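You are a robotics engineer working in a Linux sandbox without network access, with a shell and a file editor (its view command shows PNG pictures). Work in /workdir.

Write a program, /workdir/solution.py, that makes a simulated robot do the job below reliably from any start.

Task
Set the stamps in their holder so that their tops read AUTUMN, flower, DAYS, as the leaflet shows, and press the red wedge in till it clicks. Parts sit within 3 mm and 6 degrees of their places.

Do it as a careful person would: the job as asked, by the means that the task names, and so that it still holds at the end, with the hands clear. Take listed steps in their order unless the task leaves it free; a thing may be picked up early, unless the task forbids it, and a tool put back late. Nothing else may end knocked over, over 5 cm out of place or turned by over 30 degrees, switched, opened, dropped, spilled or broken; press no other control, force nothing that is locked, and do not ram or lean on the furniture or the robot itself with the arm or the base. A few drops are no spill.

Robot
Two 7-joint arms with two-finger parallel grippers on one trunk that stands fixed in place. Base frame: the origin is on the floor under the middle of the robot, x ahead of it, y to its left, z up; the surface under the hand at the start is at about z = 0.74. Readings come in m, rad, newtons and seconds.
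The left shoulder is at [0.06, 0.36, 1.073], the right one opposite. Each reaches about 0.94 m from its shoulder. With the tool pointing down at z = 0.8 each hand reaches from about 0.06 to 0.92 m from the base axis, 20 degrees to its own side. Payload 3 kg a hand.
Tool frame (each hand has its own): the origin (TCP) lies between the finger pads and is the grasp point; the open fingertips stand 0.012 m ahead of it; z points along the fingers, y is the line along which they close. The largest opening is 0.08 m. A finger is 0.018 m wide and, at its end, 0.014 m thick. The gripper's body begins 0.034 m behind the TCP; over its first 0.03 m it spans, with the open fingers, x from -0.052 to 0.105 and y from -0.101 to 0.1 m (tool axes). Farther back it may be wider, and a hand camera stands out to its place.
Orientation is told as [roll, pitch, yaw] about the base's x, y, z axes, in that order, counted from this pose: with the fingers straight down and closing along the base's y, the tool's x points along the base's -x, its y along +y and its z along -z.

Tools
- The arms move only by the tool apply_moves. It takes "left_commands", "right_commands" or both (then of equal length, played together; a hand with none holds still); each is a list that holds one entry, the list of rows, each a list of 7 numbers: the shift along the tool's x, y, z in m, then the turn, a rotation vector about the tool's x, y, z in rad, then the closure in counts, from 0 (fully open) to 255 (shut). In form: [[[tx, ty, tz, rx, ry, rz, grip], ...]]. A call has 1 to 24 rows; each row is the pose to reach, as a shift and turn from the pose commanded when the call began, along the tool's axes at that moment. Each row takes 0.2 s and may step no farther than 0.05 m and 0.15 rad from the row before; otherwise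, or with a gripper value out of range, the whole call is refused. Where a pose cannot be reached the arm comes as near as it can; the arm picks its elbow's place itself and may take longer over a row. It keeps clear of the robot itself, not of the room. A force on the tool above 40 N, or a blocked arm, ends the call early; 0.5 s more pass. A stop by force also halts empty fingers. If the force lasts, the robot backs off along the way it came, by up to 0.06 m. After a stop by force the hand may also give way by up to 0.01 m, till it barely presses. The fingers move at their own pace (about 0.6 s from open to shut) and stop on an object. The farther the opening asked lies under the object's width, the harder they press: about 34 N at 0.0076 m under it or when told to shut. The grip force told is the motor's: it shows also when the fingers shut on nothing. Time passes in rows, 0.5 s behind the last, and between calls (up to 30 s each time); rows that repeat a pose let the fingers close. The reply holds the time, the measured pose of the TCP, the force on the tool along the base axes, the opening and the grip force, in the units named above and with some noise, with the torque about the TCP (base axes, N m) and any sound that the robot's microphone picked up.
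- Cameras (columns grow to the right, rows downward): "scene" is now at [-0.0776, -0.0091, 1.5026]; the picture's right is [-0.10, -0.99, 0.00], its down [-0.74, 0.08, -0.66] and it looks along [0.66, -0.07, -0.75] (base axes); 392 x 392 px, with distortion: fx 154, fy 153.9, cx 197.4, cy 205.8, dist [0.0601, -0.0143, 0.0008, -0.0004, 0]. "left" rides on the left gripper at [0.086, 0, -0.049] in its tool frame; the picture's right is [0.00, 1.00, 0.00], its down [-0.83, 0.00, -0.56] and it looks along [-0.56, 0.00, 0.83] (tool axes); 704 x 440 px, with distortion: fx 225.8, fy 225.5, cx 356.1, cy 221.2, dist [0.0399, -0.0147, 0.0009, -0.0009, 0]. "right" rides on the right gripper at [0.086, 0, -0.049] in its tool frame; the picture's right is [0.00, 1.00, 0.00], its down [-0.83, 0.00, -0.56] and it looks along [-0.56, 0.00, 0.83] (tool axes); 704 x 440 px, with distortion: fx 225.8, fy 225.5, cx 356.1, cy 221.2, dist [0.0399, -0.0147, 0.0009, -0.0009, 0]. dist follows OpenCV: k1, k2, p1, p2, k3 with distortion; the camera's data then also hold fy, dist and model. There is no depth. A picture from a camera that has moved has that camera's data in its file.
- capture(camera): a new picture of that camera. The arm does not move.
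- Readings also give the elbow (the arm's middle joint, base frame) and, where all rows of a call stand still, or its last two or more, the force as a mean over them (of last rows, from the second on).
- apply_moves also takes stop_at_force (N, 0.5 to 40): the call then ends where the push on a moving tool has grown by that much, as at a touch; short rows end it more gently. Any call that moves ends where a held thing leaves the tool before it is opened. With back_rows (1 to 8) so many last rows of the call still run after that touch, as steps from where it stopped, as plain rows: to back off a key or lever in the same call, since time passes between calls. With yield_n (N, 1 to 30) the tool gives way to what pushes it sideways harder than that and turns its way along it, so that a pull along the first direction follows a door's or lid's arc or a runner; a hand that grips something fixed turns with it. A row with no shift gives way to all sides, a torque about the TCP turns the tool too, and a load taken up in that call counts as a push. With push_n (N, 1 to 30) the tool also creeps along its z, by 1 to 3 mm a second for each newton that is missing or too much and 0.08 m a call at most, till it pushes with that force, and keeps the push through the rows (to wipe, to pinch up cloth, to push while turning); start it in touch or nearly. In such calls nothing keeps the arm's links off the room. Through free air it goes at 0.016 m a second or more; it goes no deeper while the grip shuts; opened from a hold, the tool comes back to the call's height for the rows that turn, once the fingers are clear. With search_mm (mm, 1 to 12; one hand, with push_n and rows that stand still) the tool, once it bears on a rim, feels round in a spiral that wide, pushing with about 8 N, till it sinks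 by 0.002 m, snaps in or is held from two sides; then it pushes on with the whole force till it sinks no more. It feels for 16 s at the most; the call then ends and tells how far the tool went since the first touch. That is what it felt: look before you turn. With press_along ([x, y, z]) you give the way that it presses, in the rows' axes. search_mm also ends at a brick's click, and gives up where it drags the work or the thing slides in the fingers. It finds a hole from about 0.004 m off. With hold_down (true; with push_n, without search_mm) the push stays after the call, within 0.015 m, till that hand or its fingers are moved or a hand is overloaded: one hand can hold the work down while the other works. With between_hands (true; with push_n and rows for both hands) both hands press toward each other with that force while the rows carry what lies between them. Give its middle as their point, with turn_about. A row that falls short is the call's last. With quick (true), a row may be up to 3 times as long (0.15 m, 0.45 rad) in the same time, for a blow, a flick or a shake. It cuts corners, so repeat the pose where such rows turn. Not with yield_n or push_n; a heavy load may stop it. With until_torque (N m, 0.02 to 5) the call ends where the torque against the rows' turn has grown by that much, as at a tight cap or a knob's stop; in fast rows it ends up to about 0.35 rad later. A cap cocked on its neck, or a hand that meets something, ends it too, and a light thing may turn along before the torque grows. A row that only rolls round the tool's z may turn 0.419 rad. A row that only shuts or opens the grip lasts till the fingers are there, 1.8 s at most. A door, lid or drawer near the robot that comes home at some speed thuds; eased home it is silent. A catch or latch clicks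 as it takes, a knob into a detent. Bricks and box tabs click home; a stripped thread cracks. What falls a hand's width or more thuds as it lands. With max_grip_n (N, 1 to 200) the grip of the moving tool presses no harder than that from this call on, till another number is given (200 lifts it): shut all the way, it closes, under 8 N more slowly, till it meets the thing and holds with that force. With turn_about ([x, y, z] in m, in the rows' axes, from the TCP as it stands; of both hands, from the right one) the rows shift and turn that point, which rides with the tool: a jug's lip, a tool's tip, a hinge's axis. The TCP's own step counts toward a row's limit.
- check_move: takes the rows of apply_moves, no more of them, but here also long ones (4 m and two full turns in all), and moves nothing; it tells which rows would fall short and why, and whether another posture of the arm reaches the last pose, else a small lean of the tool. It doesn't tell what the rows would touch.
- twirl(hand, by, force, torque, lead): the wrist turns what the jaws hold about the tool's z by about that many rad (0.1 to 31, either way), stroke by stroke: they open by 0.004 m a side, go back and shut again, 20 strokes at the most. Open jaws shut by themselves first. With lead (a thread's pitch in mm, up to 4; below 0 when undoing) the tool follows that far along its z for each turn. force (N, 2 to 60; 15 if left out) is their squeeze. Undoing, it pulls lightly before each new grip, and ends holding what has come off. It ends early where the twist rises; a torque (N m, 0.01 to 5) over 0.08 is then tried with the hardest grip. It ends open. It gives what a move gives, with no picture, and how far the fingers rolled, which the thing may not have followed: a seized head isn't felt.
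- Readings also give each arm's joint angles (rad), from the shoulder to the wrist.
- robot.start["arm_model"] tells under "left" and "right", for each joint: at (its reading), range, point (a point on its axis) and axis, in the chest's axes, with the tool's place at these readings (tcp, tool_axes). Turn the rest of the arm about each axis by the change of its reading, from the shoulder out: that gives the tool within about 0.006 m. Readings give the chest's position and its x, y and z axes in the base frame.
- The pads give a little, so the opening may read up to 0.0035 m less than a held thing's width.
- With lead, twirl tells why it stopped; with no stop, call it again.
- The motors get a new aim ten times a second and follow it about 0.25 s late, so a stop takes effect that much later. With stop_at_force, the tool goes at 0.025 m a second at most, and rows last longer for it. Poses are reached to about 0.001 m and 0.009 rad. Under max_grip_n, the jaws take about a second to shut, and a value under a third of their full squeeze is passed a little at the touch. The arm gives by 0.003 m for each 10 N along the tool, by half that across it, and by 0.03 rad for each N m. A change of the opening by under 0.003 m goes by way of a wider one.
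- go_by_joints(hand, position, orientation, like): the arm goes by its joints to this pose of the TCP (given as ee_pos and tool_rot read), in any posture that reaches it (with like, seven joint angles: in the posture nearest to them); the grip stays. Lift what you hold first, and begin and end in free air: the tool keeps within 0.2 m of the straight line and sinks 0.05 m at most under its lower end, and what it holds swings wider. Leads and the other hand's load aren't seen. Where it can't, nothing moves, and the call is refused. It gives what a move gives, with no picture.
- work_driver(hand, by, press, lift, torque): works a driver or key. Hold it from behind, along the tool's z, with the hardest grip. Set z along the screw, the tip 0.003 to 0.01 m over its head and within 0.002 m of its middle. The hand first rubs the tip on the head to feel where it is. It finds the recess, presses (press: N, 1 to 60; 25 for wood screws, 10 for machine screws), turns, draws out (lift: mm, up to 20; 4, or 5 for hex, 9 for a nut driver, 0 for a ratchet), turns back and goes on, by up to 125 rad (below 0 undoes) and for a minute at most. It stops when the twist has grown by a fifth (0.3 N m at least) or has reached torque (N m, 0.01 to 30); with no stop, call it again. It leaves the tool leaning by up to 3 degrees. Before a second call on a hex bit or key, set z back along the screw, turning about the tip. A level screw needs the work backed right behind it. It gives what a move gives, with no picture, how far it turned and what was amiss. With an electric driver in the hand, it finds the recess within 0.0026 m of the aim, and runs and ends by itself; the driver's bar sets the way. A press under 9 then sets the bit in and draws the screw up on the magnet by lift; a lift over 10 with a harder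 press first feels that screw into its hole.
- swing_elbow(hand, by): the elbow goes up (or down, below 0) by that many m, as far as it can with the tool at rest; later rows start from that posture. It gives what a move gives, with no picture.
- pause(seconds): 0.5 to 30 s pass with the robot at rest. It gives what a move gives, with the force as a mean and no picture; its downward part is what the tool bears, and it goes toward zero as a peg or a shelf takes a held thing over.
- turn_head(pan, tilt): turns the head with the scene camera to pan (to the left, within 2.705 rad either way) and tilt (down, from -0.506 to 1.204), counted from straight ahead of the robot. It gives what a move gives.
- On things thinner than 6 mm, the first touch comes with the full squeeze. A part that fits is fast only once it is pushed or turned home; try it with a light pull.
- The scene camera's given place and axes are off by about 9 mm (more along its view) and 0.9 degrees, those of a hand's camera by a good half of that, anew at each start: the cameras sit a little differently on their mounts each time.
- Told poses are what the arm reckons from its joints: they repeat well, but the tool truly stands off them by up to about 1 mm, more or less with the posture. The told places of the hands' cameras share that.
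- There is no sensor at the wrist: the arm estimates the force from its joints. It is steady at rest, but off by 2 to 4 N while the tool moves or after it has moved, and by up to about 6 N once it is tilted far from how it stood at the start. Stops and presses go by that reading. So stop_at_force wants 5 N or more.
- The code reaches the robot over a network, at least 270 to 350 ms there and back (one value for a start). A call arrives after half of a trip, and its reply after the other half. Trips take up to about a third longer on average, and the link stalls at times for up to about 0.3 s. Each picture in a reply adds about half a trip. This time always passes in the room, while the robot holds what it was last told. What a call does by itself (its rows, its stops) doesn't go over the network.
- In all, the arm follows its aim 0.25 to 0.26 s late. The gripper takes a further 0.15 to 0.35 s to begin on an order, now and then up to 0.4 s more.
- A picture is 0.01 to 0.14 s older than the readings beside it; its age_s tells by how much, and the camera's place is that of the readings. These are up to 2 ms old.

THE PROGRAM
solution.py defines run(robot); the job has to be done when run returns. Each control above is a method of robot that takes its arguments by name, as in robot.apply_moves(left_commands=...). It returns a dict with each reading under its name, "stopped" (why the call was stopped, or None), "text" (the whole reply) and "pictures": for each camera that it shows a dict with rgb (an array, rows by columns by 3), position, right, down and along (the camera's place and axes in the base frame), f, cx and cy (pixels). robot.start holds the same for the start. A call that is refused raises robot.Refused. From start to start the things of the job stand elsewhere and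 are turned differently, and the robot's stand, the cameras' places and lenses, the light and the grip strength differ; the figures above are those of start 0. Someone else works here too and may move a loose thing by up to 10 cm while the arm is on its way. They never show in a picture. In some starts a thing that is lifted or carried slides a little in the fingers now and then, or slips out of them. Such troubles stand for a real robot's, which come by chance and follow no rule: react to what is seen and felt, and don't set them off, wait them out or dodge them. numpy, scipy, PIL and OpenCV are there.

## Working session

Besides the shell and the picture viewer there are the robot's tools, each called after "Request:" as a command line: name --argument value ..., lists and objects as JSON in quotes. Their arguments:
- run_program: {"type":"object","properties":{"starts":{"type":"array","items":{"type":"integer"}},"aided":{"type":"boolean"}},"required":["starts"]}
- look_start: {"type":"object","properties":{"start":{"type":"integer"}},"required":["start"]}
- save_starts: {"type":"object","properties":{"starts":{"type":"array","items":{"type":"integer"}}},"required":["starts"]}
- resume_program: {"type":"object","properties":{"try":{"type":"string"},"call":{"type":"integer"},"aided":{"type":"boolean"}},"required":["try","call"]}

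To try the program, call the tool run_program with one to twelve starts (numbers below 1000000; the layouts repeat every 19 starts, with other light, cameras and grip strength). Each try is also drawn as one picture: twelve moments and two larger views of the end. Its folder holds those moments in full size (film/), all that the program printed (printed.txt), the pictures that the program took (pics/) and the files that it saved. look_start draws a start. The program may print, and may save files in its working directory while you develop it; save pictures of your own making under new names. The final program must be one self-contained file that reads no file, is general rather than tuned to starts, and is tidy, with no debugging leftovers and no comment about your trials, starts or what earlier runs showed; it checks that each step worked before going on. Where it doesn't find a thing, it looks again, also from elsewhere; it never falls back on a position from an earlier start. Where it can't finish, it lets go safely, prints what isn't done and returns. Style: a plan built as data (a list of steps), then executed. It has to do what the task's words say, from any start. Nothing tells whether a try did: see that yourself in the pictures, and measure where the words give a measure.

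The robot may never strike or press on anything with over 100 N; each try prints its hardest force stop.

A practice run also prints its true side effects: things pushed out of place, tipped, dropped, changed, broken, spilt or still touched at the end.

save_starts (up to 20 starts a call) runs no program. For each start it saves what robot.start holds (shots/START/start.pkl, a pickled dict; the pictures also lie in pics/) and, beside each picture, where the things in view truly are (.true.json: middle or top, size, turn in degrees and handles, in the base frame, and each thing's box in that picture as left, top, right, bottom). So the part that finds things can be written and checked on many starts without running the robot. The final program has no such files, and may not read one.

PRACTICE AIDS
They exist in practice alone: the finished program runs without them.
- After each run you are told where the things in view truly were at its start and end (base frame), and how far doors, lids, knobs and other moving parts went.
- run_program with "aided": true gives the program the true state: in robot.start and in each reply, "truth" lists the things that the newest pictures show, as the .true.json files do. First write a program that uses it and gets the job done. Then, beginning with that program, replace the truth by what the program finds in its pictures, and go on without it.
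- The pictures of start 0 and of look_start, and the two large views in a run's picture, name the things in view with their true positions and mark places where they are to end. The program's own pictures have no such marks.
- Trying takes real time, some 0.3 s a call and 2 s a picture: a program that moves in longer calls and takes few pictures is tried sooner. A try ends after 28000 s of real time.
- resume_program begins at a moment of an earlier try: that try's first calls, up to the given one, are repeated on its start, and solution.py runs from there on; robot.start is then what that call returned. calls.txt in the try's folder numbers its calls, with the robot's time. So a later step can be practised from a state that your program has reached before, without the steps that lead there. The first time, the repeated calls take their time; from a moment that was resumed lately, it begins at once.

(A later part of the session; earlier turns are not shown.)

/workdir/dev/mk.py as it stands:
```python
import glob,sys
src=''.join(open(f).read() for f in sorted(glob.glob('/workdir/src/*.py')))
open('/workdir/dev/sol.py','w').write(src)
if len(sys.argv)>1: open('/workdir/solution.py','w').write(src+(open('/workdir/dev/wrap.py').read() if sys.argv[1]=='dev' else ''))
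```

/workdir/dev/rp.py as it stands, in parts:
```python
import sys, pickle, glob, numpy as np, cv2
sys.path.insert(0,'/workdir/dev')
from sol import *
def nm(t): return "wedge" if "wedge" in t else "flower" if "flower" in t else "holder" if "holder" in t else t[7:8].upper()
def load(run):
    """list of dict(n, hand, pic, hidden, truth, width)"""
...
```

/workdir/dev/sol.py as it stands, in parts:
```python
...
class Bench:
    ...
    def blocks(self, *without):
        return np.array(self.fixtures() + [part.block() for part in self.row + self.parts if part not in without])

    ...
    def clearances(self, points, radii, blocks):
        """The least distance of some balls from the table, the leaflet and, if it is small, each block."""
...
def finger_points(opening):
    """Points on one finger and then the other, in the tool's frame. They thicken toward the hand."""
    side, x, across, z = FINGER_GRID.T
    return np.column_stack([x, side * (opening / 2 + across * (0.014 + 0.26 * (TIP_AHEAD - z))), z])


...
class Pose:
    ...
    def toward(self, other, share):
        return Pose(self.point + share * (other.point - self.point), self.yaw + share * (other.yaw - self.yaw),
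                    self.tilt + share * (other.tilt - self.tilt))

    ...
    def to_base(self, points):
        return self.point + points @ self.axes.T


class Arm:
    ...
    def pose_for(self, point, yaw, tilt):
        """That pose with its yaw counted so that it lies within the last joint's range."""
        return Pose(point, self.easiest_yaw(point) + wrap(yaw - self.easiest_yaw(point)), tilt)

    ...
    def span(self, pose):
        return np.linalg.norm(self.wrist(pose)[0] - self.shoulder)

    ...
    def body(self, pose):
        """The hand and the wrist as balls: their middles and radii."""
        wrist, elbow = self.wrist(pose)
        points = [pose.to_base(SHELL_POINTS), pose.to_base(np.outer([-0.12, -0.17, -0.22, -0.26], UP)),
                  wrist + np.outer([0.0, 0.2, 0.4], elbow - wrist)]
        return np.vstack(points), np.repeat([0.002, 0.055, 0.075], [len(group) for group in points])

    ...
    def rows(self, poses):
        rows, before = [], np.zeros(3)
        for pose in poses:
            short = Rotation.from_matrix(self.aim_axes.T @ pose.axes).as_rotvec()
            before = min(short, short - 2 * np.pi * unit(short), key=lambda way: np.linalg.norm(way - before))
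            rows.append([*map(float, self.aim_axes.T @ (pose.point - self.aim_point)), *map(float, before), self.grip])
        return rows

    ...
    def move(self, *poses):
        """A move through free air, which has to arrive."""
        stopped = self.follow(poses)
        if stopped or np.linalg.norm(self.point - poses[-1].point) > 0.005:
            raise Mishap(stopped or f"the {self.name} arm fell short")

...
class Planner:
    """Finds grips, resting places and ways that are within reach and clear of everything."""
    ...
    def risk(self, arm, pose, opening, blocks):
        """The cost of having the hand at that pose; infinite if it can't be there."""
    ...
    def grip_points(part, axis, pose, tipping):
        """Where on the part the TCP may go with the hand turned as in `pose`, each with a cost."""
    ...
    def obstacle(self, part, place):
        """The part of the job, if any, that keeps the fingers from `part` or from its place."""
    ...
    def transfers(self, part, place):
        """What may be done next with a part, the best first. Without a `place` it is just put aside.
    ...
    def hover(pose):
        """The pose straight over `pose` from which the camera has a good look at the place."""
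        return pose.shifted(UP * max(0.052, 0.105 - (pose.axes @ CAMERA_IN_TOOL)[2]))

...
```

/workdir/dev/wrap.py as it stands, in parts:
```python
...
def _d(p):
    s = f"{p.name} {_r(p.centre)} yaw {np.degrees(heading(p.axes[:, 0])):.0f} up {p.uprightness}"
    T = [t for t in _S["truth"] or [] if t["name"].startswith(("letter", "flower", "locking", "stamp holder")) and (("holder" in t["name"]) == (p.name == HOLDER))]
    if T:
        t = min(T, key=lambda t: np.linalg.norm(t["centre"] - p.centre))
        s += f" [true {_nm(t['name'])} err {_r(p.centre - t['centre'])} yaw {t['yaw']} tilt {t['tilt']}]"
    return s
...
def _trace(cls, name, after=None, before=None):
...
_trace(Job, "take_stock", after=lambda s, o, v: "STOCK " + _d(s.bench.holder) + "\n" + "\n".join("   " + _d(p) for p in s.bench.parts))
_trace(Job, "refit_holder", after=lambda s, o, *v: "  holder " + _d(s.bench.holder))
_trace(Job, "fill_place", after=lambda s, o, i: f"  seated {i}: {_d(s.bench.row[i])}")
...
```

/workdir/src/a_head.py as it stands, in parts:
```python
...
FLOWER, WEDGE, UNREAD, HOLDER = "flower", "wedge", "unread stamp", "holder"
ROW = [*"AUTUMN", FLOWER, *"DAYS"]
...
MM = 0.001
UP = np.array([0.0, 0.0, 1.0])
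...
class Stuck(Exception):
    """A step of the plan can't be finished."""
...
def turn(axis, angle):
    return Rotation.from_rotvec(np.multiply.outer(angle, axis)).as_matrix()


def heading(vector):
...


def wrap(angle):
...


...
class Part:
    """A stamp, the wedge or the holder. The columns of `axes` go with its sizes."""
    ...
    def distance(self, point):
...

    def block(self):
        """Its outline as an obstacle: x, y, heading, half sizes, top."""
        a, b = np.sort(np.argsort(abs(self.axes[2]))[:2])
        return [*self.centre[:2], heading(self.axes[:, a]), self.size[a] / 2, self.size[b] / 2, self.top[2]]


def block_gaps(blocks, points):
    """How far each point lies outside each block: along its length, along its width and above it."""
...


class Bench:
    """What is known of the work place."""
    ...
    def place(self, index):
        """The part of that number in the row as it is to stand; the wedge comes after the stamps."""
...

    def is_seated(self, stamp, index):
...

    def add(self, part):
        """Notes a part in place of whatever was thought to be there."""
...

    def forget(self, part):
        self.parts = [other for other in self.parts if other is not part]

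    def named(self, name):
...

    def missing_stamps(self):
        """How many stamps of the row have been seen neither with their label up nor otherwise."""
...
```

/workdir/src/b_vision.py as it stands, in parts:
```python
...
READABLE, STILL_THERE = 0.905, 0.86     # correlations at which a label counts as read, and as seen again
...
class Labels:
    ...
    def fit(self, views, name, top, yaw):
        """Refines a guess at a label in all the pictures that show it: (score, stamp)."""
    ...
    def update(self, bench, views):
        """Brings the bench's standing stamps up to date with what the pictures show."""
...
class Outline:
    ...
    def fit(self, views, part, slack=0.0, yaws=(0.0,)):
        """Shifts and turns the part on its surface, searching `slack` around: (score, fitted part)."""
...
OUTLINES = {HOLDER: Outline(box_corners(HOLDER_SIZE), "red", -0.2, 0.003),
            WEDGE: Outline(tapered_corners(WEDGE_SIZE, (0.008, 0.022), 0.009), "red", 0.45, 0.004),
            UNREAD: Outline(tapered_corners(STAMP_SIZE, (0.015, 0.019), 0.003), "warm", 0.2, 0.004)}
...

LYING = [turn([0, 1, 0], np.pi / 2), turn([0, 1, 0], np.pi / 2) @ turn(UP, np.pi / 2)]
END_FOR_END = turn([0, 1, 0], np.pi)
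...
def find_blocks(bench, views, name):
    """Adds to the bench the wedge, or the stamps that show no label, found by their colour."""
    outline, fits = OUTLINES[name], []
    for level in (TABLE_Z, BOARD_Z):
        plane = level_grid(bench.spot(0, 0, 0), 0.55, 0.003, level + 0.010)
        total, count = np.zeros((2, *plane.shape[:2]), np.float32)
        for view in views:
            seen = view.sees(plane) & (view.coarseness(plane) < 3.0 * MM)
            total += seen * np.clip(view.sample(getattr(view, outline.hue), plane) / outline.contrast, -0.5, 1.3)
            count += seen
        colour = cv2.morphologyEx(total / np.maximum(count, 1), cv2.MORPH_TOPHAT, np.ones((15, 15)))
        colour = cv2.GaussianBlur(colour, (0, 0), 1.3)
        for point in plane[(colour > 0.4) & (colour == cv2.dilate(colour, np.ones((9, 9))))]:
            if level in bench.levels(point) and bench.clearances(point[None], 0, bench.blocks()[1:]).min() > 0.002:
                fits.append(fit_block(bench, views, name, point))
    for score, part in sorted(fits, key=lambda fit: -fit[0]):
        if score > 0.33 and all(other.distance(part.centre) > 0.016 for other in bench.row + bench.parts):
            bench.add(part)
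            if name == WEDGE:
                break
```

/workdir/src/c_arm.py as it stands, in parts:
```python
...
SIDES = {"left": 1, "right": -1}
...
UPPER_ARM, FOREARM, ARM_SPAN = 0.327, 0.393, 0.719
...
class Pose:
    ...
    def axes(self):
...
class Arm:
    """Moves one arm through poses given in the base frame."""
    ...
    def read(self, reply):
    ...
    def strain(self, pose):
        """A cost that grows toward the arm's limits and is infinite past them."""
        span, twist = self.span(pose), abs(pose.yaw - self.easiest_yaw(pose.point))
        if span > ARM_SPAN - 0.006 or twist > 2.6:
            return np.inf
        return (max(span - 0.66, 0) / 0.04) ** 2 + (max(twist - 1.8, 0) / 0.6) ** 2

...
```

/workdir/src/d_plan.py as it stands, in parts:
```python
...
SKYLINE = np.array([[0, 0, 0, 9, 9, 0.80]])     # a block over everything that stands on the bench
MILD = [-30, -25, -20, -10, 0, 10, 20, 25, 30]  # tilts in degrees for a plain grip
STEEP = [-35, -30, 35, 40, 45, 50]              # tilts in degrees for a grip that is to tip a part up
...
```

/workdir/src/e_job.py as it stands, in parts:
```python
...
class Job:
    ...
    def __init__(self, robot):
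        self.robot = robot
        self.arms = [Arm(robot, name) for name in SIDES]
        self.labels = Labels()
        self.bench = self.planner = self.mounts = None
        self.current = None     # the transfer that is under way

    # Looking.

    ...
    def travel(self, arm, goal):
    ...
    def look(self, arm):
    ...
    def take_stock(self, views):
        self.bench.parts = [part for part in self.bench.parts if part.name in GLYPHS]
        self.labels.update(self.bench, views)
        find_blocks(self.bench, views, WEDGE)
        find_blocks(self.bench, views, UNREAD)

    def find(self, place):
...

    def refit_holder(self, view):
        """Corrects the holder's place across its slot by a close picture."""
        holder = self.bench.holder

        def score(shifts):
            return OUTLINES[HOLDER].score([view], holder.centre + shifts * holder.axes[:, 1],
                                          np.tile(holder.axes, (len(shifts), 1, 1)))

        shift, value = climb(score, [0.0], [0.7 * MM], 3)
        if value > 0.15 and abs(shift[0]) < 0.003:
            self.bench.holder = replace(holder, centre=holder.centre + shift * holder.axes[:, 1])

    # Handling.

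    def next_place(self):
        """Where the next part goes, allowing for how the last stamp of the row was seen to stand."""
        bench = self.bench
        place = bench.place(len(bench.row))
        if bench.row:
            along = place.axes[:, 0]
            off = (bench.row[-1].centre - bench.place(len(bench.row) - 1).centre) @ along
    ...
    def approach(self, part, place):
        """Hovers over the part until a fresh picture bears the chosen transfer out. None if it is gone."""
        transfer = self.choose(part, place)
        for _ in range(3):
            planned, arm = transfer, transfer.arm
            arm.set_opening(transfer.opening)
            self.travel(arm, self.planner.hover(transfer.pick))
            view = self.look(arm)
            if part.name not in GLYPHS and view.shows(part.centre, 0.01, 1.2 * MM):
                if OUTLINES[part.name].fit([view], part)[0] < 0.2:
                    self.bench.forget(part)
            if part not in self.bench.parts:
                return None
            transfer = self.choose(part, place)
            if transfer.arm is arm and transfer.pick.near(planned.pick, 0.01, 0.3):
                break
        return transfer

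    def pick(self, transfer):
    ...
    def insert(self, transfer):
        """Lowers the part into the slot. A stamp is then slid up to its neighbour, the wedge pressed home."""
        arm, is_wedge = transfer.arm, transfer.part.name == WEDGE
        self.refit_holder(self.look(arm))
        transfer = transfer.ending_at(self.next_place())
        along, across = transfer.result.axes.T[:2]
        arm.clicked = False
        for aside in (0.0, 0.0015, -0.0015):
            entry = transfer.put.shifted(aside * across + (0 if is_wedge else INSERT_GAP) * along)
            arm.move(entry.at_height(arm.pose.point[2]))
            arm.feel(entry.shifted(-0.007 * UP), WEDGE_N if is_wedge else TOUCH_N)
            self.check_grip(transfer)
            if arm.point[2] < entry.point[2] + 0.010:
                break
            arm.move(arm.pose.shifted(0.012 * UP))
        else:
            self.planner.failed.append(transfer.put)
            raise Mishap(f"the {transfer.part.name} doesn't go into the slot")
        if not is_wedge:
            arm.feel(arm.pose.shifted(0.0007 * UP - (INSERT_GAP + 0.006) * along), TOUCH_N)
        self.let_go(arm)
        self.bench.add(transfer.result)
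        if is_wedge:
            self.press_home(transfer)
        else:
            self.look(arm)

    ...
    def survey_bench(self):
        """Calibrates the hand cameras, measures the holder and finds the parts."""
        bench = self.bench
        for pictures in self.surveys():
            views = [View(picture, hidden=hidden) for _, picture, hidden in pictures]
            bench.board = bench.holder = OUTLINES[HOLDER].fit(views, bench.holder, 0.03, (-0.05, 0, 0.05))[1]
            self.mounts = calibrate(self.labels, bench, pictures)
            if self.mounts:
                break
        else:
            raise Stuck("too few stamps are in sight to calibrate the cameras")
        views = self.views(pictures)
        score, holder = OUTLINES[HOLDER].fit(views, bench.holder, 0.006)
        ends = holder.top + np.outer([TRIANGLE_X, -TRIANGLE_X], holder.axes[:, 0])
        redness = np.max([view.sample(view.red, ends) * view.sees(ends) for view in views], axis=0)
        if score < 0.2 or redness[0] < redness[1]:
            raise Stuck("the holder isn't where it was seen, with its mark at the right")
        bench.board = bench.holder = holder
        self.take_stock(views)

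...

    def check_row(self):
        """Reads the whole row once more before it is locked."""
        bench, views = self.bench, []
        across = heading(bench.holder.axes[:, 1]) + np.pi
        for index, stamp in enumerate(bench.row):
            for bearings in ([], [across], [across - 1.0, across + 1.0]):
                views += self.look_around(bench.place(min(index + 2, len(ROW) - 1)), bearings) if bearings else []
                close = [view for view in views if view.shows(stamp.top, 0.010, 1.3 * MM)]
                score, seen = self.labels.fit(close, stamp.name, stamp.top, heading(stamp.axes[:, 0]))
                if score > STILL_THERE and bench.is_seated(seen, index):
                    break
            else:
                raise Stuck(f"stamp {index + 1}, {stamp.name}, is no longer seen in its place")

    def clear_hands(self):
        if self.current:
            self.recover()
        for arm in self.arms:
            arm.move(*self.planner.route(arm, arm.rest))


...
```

```bash
cd /workdir && cat > dev/ed.py <<'E'
def sub(f,*pairs):
    f='/workdir/'+f; s=open(f).read()
    for a,b in pairs:
        assert s.count(a)==1,(f,a,s.count(a))
        s=s.replace(a,b)
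    open(f,'w').write(s)
E
python3 - <<'E'
import sys; sys.path.insert(0,'/workdir/dev')
from ed import sub
sub('src/a_head.py',
("        self.parts = [other for other in self.parts if other is not part]\n","        self.parts = [other for other in self.parts if other.distance(part.centre) > 0.005]\n"))
sub('src/c_arm.py',("twist > 2.6:","twist > 2.35:"),("(max(twist - 1.8, 0) / 0.6) ** 2","(max(twist - 1.7, 0) / 0.5) ** 2"))
sub('src/b_vision.py',
("LYING = [turn(","""def shift_holder(views, holder, axis, reach):
    \"\"\"Tries every shift of the holder along one of its axes: (score, holder at the best).\"\"\"
    centres = holder.centre + np.outer(np.arange(-reach, reach, 0.2 * MM), holder.axes[:, axis])
    scores = OUTLINES[HOLDER].score(views, centres, np.tile(holder.axes, (len(centres), 1, 1)))
    return scores.max(), replace(holder, centre=centres[np.argmax(scores)])


LYING = [turn("""))
s=open('/workdir/src/e_job.py').read()
a=s.index("    def refit_holder"); b=s.index("    # Handling.")
s=s[:a]+s[b:]
a=s.index("    def check_row"); b=s.index("    def clear_hands")
s=s[:a]+'''    def check_row(self):
        """Reads the whole row once more before it is locked, from where its stamps were put in."""
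        bench, views = self.bench, []
        for index, stamp in enumerate(bench.row):
            for lookout in (None, min(index + 2, len(ROW) - 1), index):
                if lookout in self.lookouts:
                    arm, pose = self.lookouts[lookout]
                    self.travel(arm, pose)
                    views.append(self.look(arm))
                score, seen = self.labels.fit(views, stamp.name, stamp.top, heading(stamp.axes[:, 0]))
                if score > STILL_THERE and bench.is_seated(seen, index):
                    break
            else:
                raise Stuck(f"stamp {index + 1}, {stamp.name}, is no longer seen in its place")

'''+s[b:]
open('/workdir/src/e_job.py','w').write(s)
sub('src/e_job.py',
("        self.refit_holder(self.look(arm))\n","""        score, holder = shift_holder([self.look(arm)], self.bench.holder, 1, 0.0025)
        self.bench.holder = holder if score > 0.15 else self.bench.holder
"""),
("        score, holder = OUTLINES[HOLDER].fit(views, bench.holder, 0.006)\n","""        holder = OUTLINES[HOLDER].fit(views, bench.holder, 0.006)[1]
        score, holder = OUTLINES[HOLDER].fit(views, shift_holder(views, holder, 0, 0.025)[1])
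"""),
("        self.current = None     # the transfer that is under way\n","        self.current = None     # the transfer that is under way\n        self.lookouts = {}      # for each stamp of the row, an arm and a pose from which it was seen\n"),
("""        else:
            self.look(arm)

    def press_home""","""        else:
            self.look(arm)
            self.lookouts[len(self.bench.row)] = arm, arm.pose

    def press_home"""))
sub('dev/wrap.py',('''_trace(Job, "refit_holder", after=lambda s, o, *v: "  holder " + _d(s.bench.holder))''','''_trace(Job, "insert", after=lambda s, o, *v: "  holder " + _d(s.bench.holder))'''))
E
python3 dev/mk.py; cat > dev/u4.py <<'E'
import sys,time,glob,json; sys.path.insert(0,'/workdir/dev')
from rp import *
class Fake:
    start={'chest position':[0,0,1.073]}
    for n,s in (('left',1),('right',-1)): start.update({n+'_ee_pos':[.35,.5*s,1.],n+'_tool_rot':[0,0,0],n+'_width':.08})
def truth(s):
    T={}
    for f in glob.glob(f'/workdir/shots/{s}/**/*.true.json',recursive=True):
        d=json.load(open(f)); d=d if isinstance(d,list) else d['things']
        for t in d: T[(t['name'],tuple(t['centre']))]=t
    return list(T.values())
def mk(s,flip=0,dx=0):
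    T=truth(s); hb=[t for t in T if 'board' in t['name']][0]['centre']
    b=Bench(Part(HOLDER,np.r_[hb[0]+.075+dx,hb[1],.7685],turn(UP,-np.pi/2)))
    for t in T:
        if not t['name'].startswith(('letter','flower','locking')): continue
        n,c,yaw=nm(t['name']),np.array(t['centre'],float),t['yaw']; ax=turn(UP,np.radians(yaw))
        if t['tilt']>5:
            h=round((c[2]-.74)*2,3)
            ax=ax@turn([1,0,0],np.pi/2) if h>.021 else turn(UP,np.radians(yaw-90 if n!='wedge' else yaw-40))@LYING[0]
            if flip: ax=ax@END_FOR_END
        b.parts.append(Part(n,c+[dx,0,0],ax))
    return b
def sim(s,flip,dx):
    b=mk(s,flip,dx); arms=[Arm(Fake,n) for n in SIDES]; P=Planner(b,arms); o=[]; t0=time.time()
    for i in range(12):
        pl=b.place(i); w=''
        if not b.named(pl.name): b.row.append(pl); continue
        for k in range(5):
            part=min(b.named(pl.name),key=lambda p:p.distance(pl.centre))
            ob=P.obstacle(part,pl)
            if ob: part=ob; w+='['+ob.name+']'
            t=next(P.transfers(part,None if ob else pl),None)
            if t is None: break
            w+=f"{'' if t.result is pl else '~' if t.result.uprightness==part.uprightness else '^'}{t.arm.name[0]}{np.degrees(t.pick.tilt):.0f}{'' if abs(t.put.tilt-t.pick.tilt)<.01 else '>%.0f'%np.degrees(t.put.tilt)}({t.cost:.0f})"
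            b.forget(part)
            if t.result is pl: break
            b.add(t.result)
        if t is None or t.result is not pl: w+='FAIL'; b.forget(t.result if t else part)
        b.row.append(pl); o.append(pl.name[0]+':'+w)
    print(s,' '.join(o),'%.0fs'%(time.time()-t0),flush=True)
if __name__=='__main__':
    for s in ([int(a) for a in sys.argv[3:]] or range(19)): sim(s,int(sys.argv[1]),float(sys.argv[2])*MM)
E
python3 dev/u4.py 0 0 3 5 18; python3 dev/u4.py 0 2 3 5 18
```

```text
3 A:l0(4) U:~r0(1)l0(5) T:l0(6) U:~r-10(4)^r45>-45(4)l-10(6) M:^l-30>60(3)~l0(1)l-10(6) N:l-20(9) f:l-20(9) D:~l-30(4)r-25(11) A:~l0(1)r-20(8) Y:~r0(1)r-20(8) S:r-10(7) w:r-10(3) 5s
5 A:~r10(1)~r0(1)l-20(7) U:~r0(1)l-25(9) T:r-25(10) U:[flower]~r-25(3)r-20(8) M:~l0(1)r-10(6) N:r-10(6) f:r0(5) D:r0(4) A:r0(4) Y:~r0(1)r0(4) S:r0(4) w:r-20(5) 2s
18 A:l-25(8) U:l0(5) T:l0(6) U:~r0(1)l-10(6) M:l-10(7) N:l-20(8) f:^r35>-45(6)l-20(9) D:r-25(11) A:~l0(1)r-20(8) Y:r-20(8) S:~l0(1)r-10(6) w:r-10(4) 4s
3 A:l0(4) U:~r0(1)l0(5) T:l0(7) U:~r-10(4)^r-30>60(3)l-10(6) M:^l-30>60(3)~l0(1)l-10(6) N:l-20(9) f:~l0(1)~l0(1)~l0(1)~l0(1)~l0(1)FAIL D:~l-30(4)~l0(1)~l0(1)~l0(1)~l0(1)FAIL A:~l0(1)r-20(8) Y:~r0(1)r-20(8) S:r-10(7) w:r-10(4) 24s
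5 A:~r10(1)~r0(1)l-20(7) U:~r0(1)~l0(1)~l0(1)~l0(1)~l0(1)FAIL T:r-25(11) U:[flower]~r-25(3)r-20(8) M:~l0(1)r-20(8) N:r-10(6) f:r0(5) D:r0(5) A:r0(5) Y:~r0(1)r0(4) S:r0(4) w:r-20(5) 15s
18 A:l-25(8) U:l0(5) T:l0(6) U:~r0(1)l-10(6) M:l-10(7) N:l-20(8) f:^r35>-45(6)~r0(1)~l0(1)~r0(1)~l0(1)FAIL D:~r0(1)~l0(1)~l0(1)~l0(1)~l0(1)FAIL A:~l0(1)r-20(8) Y:r-20(8) S:~l0(1)r-10(6) w:r-10(4) 24s
```

```bash
cd /workdir && cat > /tmp/t.py <<'E'
import sys; sys.path.insert(0,'/workdir/dev')
from u4 import *
b=mk(3,0,0.002); arms=[Arm(Fake,n) for n in SIDES]; P=Planner(b,arms); b.parts=[p for p in b.parts if p.name in 'EOR']
for idx in (6,7):
  b.row=[b.place(i) for i in range(idx)]; pl=b.place(idx); blocks=b.blocks()
  for arm in arms:
    for sign in (1,-1):
      for tilt in (-35,-30,-27,-25,-22,-20,-15):
        turned=arm.pose_for(pl.centre,heading(sign*pl.axes[:,1])-np.pi/2,np.radians(tilt))
        pose=replace(turned,point=P.grip_points(pl,1,turned,False)[0][1])
        if arm.span(pose)>0.73: continue
        f=b.clearances(pose.to_base(finger_points(0.031)),0,blocks); h=b.clearances(*arm.body(pose),blocks)
        print(idx,arm.name,round(np.degrees(pose.yaw)),tilt,'span %.4f'%arm.span(pose),'finger %.1f @%d'%(f.min()*1e3,f.argmin()-2),'hand %.1f @%d'%(h.min()*1e3,h.argmin()-2),'risk %.1f'%P.risk(arm,pose,0.031,blocks))
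E
python3 /tmp/t.py; python3 - <<'E'
import pickle,numpy as np
# smallest elbow angle seen (joint 4) in the runs
for r in ('008_start22','008_start37','008_start24'):
    rec=pickle.load(open(f'/workdir/runs/{r}/rec.pkl','rb'))
    L=sorted((rep[h+'_joint angles'][3],n,h,rep[h+'_ee_pos'],rep[h+'_tool_rot']) for n,(m,kw,rep) in enumerate(rec) if m=='apply_moves' for h in('left','right'))
    print(r,L[:2])
E
```

```text
6 left -90 -35 span 0.7042 finger 2.0 @6 hand -2.0 @10 risk inf
6 left -90 -30 span 0.7065 finger 2.1 @6 hand -2.0 @10 risk inf
6 left -90 -27 span 0.7083 finger 2.2 @6 hand -2.0 @10 risk inf
6 left -90 -25 span 0.7097 finger 2.3 @6 hand -0.2 @10 risk inf
6 left -90 -22 span 0.7119 finger 2.5 @6 hand 5.3 @10 risk 9.2
6 left -90 -20 span 0.7136 finger 2.6 @6 hand 9.0 @10 risk inf
6 left -90 -15 span 0.7183 finger 3.1 @6 hand 43.3 @-1 risk inf
6 right 90 -35 span 0.7130 finger 2.0 @6 hand -2.0 @18 risk inf
6 right 90 -30 span 0.7162 finger 2.1 @6 hand 1.2 @18 risk inf
6 right 90 -27 span 0.7185 finger 2.2 @6 hand 7.2 @18 risk inf
6 right 90 -25 span 0.7203 finger 2.3 @6 hand 9.7 @18 risk inf
6 right 90 -22 span 0.7231 finger 2.5 @6 hand 14.8 @18 risk inf
6 right 90 -20 span 0.7252 finger 2.6 @6 hand 18.6 @18 risk inf
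7 left -90 -35 span 0.7097 finger 2.0 @6 hand -2.0 @10 risk inf
7 left -90 -30 span 0.7123 finger 2.1 @6 hand -2.0 @10 risk inf
7 left -90 -27 span 0.7143 finger 2.2 @6 hand -2.0 @11 risk inf
7 left -90 -25 span 0.7158 finger 2.3 @6 hand -0.2 @11 risk inf
7 left -90 -22 span 0.7182 finger 2.5 @6 hand 5.3 @11 risk inf
7 left -90 -20 span 0.7200 finger 2.6 @6 hand 9.0 @11 risk inf
7 left -90 -15 span 0.7250 finger 3.1 @6 hand 43.3 @-1 risk inf
7 right 90 -35 span 0.7072 finger 2.0 @6 hand -2.0 @19 risk inf
7 right 90 -30 span 0.7102 finger 2.1 @6 hand -2.0 @19 risk inf
7 right 90 -27 span 0.7123 finger 2.2 @6 hand 0.5 @19 risk inf
7 right 90 -25 span 0.7139 finger 2.3 @6 hand 4.0 @19 risk inf
7 right 90 -22 span 0.7166 finger 2.5 @6 hand 9.6 @19 risk inf
7 right 90 -20 span 0.7185 finger 2.6 @6 hand 13.3 @19 risk inf
7 right 90 -15 span 0.7239 finger 3.1 @6 hand 43.3 @-1 risk inf
008_start22 [(0.682, 264, 'left', [0.8063, 0.0117, 0.7971], [0.0, -0.349, -1.576]), (0.698, 194, 'left', [0.8048, 0.0679, 0.8054], [0.002, 0.003, -1.572])]
008_start37 [(0.607, 232, 'right', [0.8054, -0.0003, 0.7948], [0.0, -0.431, 1.574]), (0.625, 268, 'right', [0.8053, -0.0127, 0.7956], [0.003, -0.345, 1.569])]
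008_start24 [(0.679, 283, 'left', [0.8051, 0.0104, 0.7961], [-0.005, -0.35, -1.569]), (0.707, 103, 'left', [0.8048, 0.0103, 0.7956], [-0.002, -0.347, -1.568])]
```

```bash
cd /workdir && cp solution.py /tmp/solution_dev.py && python3 dev/mk.py && cp dev/sol.py solution.py && cat >> solution.py <<'E'

def run(robot):
    arms = [Arm(robot, n) for n in SIDES]
    for a in arms:
        a.move(a.rest)
    for a, y, tilts in ((arms[1], 0.002, (-20, -25)), (arms[0], 0.02, (-20,)), (arms[0], 0.128, (0,)), (arms[1], -0.06, (0, -10))):
        for t in tilts:
            out = []
            for x in np.arange(0.803, 0.85, 0.002):
                p = a.pose_for(np.array([x, y, 0.796]), -a.side * np.pi / 2, np.radians(t))
                if a.span(p) < 0.709: continue
                r = robot.check_move(**{a.name + "_commands": [a.rows([a.pose.toward(Planner.hover(p), .5), Planner.hover(p), p])]})
                s = r.get(a.name + " hand would fall short")
                out.append((round(x, 3), round(a.span(p), 4)))
                if s: print(a.name, y, t, np.array(out[-2:]).tolist(), str(s)[:110]); break
E
```

```text
(no output)
```

Request:
run_program --starts '[22]' --aided true

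```text
start 22: the program ran to its end; ended at 20 s after 43 calls; force stops 0; side effects: none; picture: runs/009_start22/film.png
truly, at the start (base frame, m): letter a stamp middle [0.574, 0.178, 0.776], turned 38.0 degrees; letter a stamp middle [0.69, -0.006, 0.776], turned -52.0 degrees; letter d stamp middle [0.854, 0.014, 0.776], turned 86.0 degrees; letter m stamp middle [0.513, 0.048, 0.751], turned -80.0 degrees; letter n stamp middle [0.669, -0.06, 0.776], turned 43.0 degrees; letter s stamp middle [0.782, -0.257, 0.776], turned -178.0 degrees; letter t stamp middle [0.61, -0.208, 0.776], turned -154.0 degrees; letter u stamp middle [0.591, -0.106, 0.776], turned 80.0 degrees; letter u stamp middle [0.751, -0.372, 0.749], turned 145.0 degrees; letter y stamp middle [0.537, -0.019, 0.758], turned 90.0 degrees; flower stamp middle [0.723, 0.045, 0.776], turned -69.0 degrees; locking wedge middle [0.766, -0.306, 0.776], turned -148.0 degrees; letter e stamp middle [0.685, 0.29, 0.776], turned -98.0 degrees; letter r stamp middle [0.74, -0.12, 0.776], turned -81.0 degrees; letter o stamp middle [0.63, 0.18, 0.776], turned -104.0 degrees; stamp project board middle [0.73, 0.03, 0.755], turned -90.0 degrees
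truly, at the end (base frame, m): letter a stamp middle [0.574, 0.178, 0.776], turned 38.0 degrees; letter a stamp middle [0.69, -0.006, 0.776], turned -52.0 degrees; letter d stamp middle [0.854, 0.014, 0.776], turned 86.0 degrees; letter m stamp middle [0.513, 0.048, 0.751], turned -80.0 degrees; letter n stamp middle [0.669, -0.06, 0.776], turned 43.0 degrees; letter s stamp middle [0.782, -0.257, 0.776], turned -178.0 degrees; letter t stamp middle [0.61, -0.208, 0.776], turned -154.0 degrees; letter u stamp middle [0.591, -0.106, 0.776], turned 80.0 degrees; letter u stamp middle [0.751, -0.372, 0.749], turned 145.0 degrees; letter y stamp middle [0.537, -0.019, 0.758], turned 90.0 degrees; flower stamp middle [0.723, 0.045, 0.776], turned -69.0 degrees; locking wedge middle [0.766, -0.306, 0.776], turned -148.0 degrees
right 0.002 -20 [[0.809, 0.722], [0.811, 0.7239]] row 3 (row 3: the arm is stretched; short by 0.022 m and 0.0 rad; no clear posture reaches the last pose from 
right 0.002 -25 [[0.813, 0.7212], [0.815, 0.7231]] row 3 (row 3: the arm is stretched; short by 0.013 m and 0.0 rad; no clear posture reaches the last pose from 
left 0.02 -20 [[0.817, 0.7217], [0.819, 0.7236]] row 3 (row 3: the arm is stretched; short by 0.022 m and 0.0 rad; no clear posture reaches the last pose from 
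left 0.128 0 [[0.833, 0.7223], [0.835, 0.7242]] row 3 (row 3: joint 3 at its end (1 is at the shoulder); short by 0.028 m and 0.0 rad; no clear posture reache
right -0.06 0 [[0.809, 0.722], [0.811, 0.7239]] row 3 (row 3: the arm is stretched; short by 0.028 m and 0.0 rad; no clear posture reaches the last pose from 
right -0.06 -10 [[0.821, 0.7217], [0.823, 0.7235]] row 3 (row 3: the arm is stretched; short by 0.024 m and 0.0 rad; no clear posture reaches the last pose from
```

```bash
cd /workdir && python3 - <<'E'
import sys; sys.path.insert(0,'/workdir/dev')
from ed import sub
sub('src/c_arm.py',("if span > ARM_SPAN - 0.006 or twist","if span > ARM_SPAN - 0.001 or twist"),
("return (max(span - 0.66, 0) / 0.04) ** 2 + (max(twist - 1.7, 0) / 0.5) ** 2","return sum(max(excess, 0) ** 2 for excess in ((span - 0.66) / 0.04, (span - 0.71) / 0.005, (twist - 1.7) / 0.5))"))
sub('src/d_plan.py',("MILD = [-30, -25, -20, -10, 0, 10, 20, 25, 30]  # tilts in degrees for a plain grip","MILD = [-30, -26, -23, -20, -10, 0, 10, 20, 23, 26, 30]     # tilts in degrees for a plain grip"))
E
python3 dev/mk.py dev; (python3 dev/u4.py 0 0 3 5 18;python3 dev/u4.py 0 2 3 5 18; python3 dev/u4.py 1 4 3 5 18) > /tmp/a.txt & python3 dev/u4.py 0 1 0 1 2 4 6 7 8 9 10 11 12 13 14 15 16 17 > /tmp/b.txt; wait; cat /tmp/a.txt; grep -c . /tmp/b.txt; grep -E "FAIL|\([0-9][0-9]\)" /tmp/b.txt
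```

```text
3 A:l0(4) U:~r0(1)l0(5) T:l0(6) U:~r-10(4)^r45>-45(4)l0(6) M:^l-30>60(3)~l0(1)l-10(6) N:l-10(8) f:l-20(9) D:~l-30(4)r-23(10) A:~l0(1)r-20(8) Y:~r0(1)r-10(8) S:r-10(7) w:r-10(3) 5s
5 A:~r10(1)~r0(1)l-20(7) U:~r0(1)l-20(9) T:r-20(9) U:[flower]~r-23(3)r-20(8) M:~l0(1)r-10(6) N:r-10(6) f:r0(5) D:r0(4) A:r0(4) Y:~r0(1)r0(4) S:r0(4) w:r-20(5) 2s
18 A:l-23(8) U:l0(5) T:l0(6) U:~r0(1)l0(6) M:l-10(7) N:l-10(8) f:^r35>-45(6)l-20(9) D:r-23(10) A:~l0(1)r-20(8) Y:r-10(8) S:~l0(1)r-10(6) w:r-10(4) 3s
3 A:l0(4) U:~r0(1)l0(5) T:l0(7) U:~r-10(4)^r-30>60(3)l-10(6) M:^l-30>60(3)~l0(1)l-10(6) N:l-20(9) f:l-20(10) D:~l-30(4)r-23(11) A:~l0(1)r-20(8) Y:~r0(1)r-20(8) S:r-10(7) w:r-10(4) 4s
5 A:~r10(1)~r0(1)l-20(7) U:~r0(1)l-23(9) T:r-20(9) U:[flower]~r-23(3)r-20(8) M:~l0(1)r-10(7) N:r-10(6) f:r0(6) D:r0(5) A:r0(5) Y:~r0(1)r0(4) S:r0(4) w:r-20(5) 2s
18 A:l-23(8) U:l0(5) T:l0(6) U:~r0(1)l-10(6) M:l-10(7) N:l-20(8) f:^r35>-45(6)l-20(10) D:r-23(11) A:~l0(1)r-20(9) Y:r-20(8) S:~l0(1)r-10(6) w:r-10(4) 3s
3 A:l0(4) U:~r0(1)l0(5) T:l0(7) U:^r-30>60(3)l-10(6) M:^l35>-45(8)~l0(1)l-10(7) N:l-20(9) f:l-20(10) D:~l-30(4)r-23(12) A:~l0(1)r-20(9) Y:~r0(1)r-20(8) S:r-10(7) w:r-10(4) 6s
5 A:~r10(1)~r0(1)l-20(8) U:~r0(1)l-23(11) T:r-23(10) U:[flower]~r-26(3)r-20(8) M:~l0(1)r-10(7) N:r-10(6) f:r-10(6) D:r0(5) A:r0(5) Y:~r0(1)r0(4) S:r0(4) w:r-20(5) 2s
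18 A:l-23(8) U:l0(5) T:l0(6) U:~r0(1)l-10(6) M:l-10(7) N:l-20(8) f:^r-30>60(3)l-20(10) D:r-23(12) A:~l-10(1)r-20(9) Y:r-20(8) S:~l0(1)r-10(7) w:r-10(4) 2s
5Traceback (most recent call last):
  File "/workdir/dev/u4.py", line 43, in <module>
    for s in ([int(a) for a in sys.argv[3:]] or range(19)): sim(s,int(sys.argv[1]),float(sys.argv[2])*MM)
                                                            ~~~^^^^^^^^^^^^^^^^^^^^^^^^^^^^^^^^^^^^^^^^^^
  File "/workdir/dev/u4.py", line 25, in sim
    b=mk(s,flip,dx); arms=[Arm(Fake,n) for n in SIDES]; P=Planner(b,arms); o=[]; t0=time.time()
  File "/workdir/dev/u4.py", line 13, in mk
    T=truth(s); hb=[t for t in T if 'board' in t['name']][0]['centre']
                   ~~~~~~~~~~~~~~~~~~~~~~~~~~~~~~~~~~~~~~^^^
IndexError: list index out of range
```

```bash
cd /workdir && python3 - <<'E'
import sys; sys.path.insert(0,'/workdir/dev')
from ed import sub
sub('dev/u4.py',("hb=[t for t in T if 'board' in t['name']][0]['centre']","hb=[np.array(t['centre'])-o for t in T for k,o in (('board',0),('letter r',[.01,-.15,0]),('letter o',[-.1,.15,0]),('letter e',[-.045,.26,0])) if k in t['name']][0]"))
sub('src/b_vision.py',("        if score > 0.33 and all(other.distance(part.centre) > 0.016 for other in bench.row + bench.parts):\n","        if score > 0.33 and all(part.room(other.centre) > 0.005 for other in bench.row + bench.parts):\n"))
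sub('src/a_head.py',("    def block(self):","    def room(self, point):\n        \"\"\"How far a point lies outside its outline, seen from above.\"\"\"\n        return np.max(block_gaps([self.block()], point[None])[:2])\n\n    def block(self):"))
sub('src/e_job.py',("        find_blocks(self.bench, views, UNREAD)\n","        if self.bench.missing_stamps():\n            find_blocks(self.bench, views, UNREAD)\n"))
E
python3 dev/mk.py dev; python3 dev/u4.py 0 1 7 8 9 10 11 12 13 14 15 16 17 > /tmp/b.txt; grep -c . /tmp/b.txt; grep -E "FAIL|\([0-9][0-9]\)" /tmp/b.txt
```

```text
11
```

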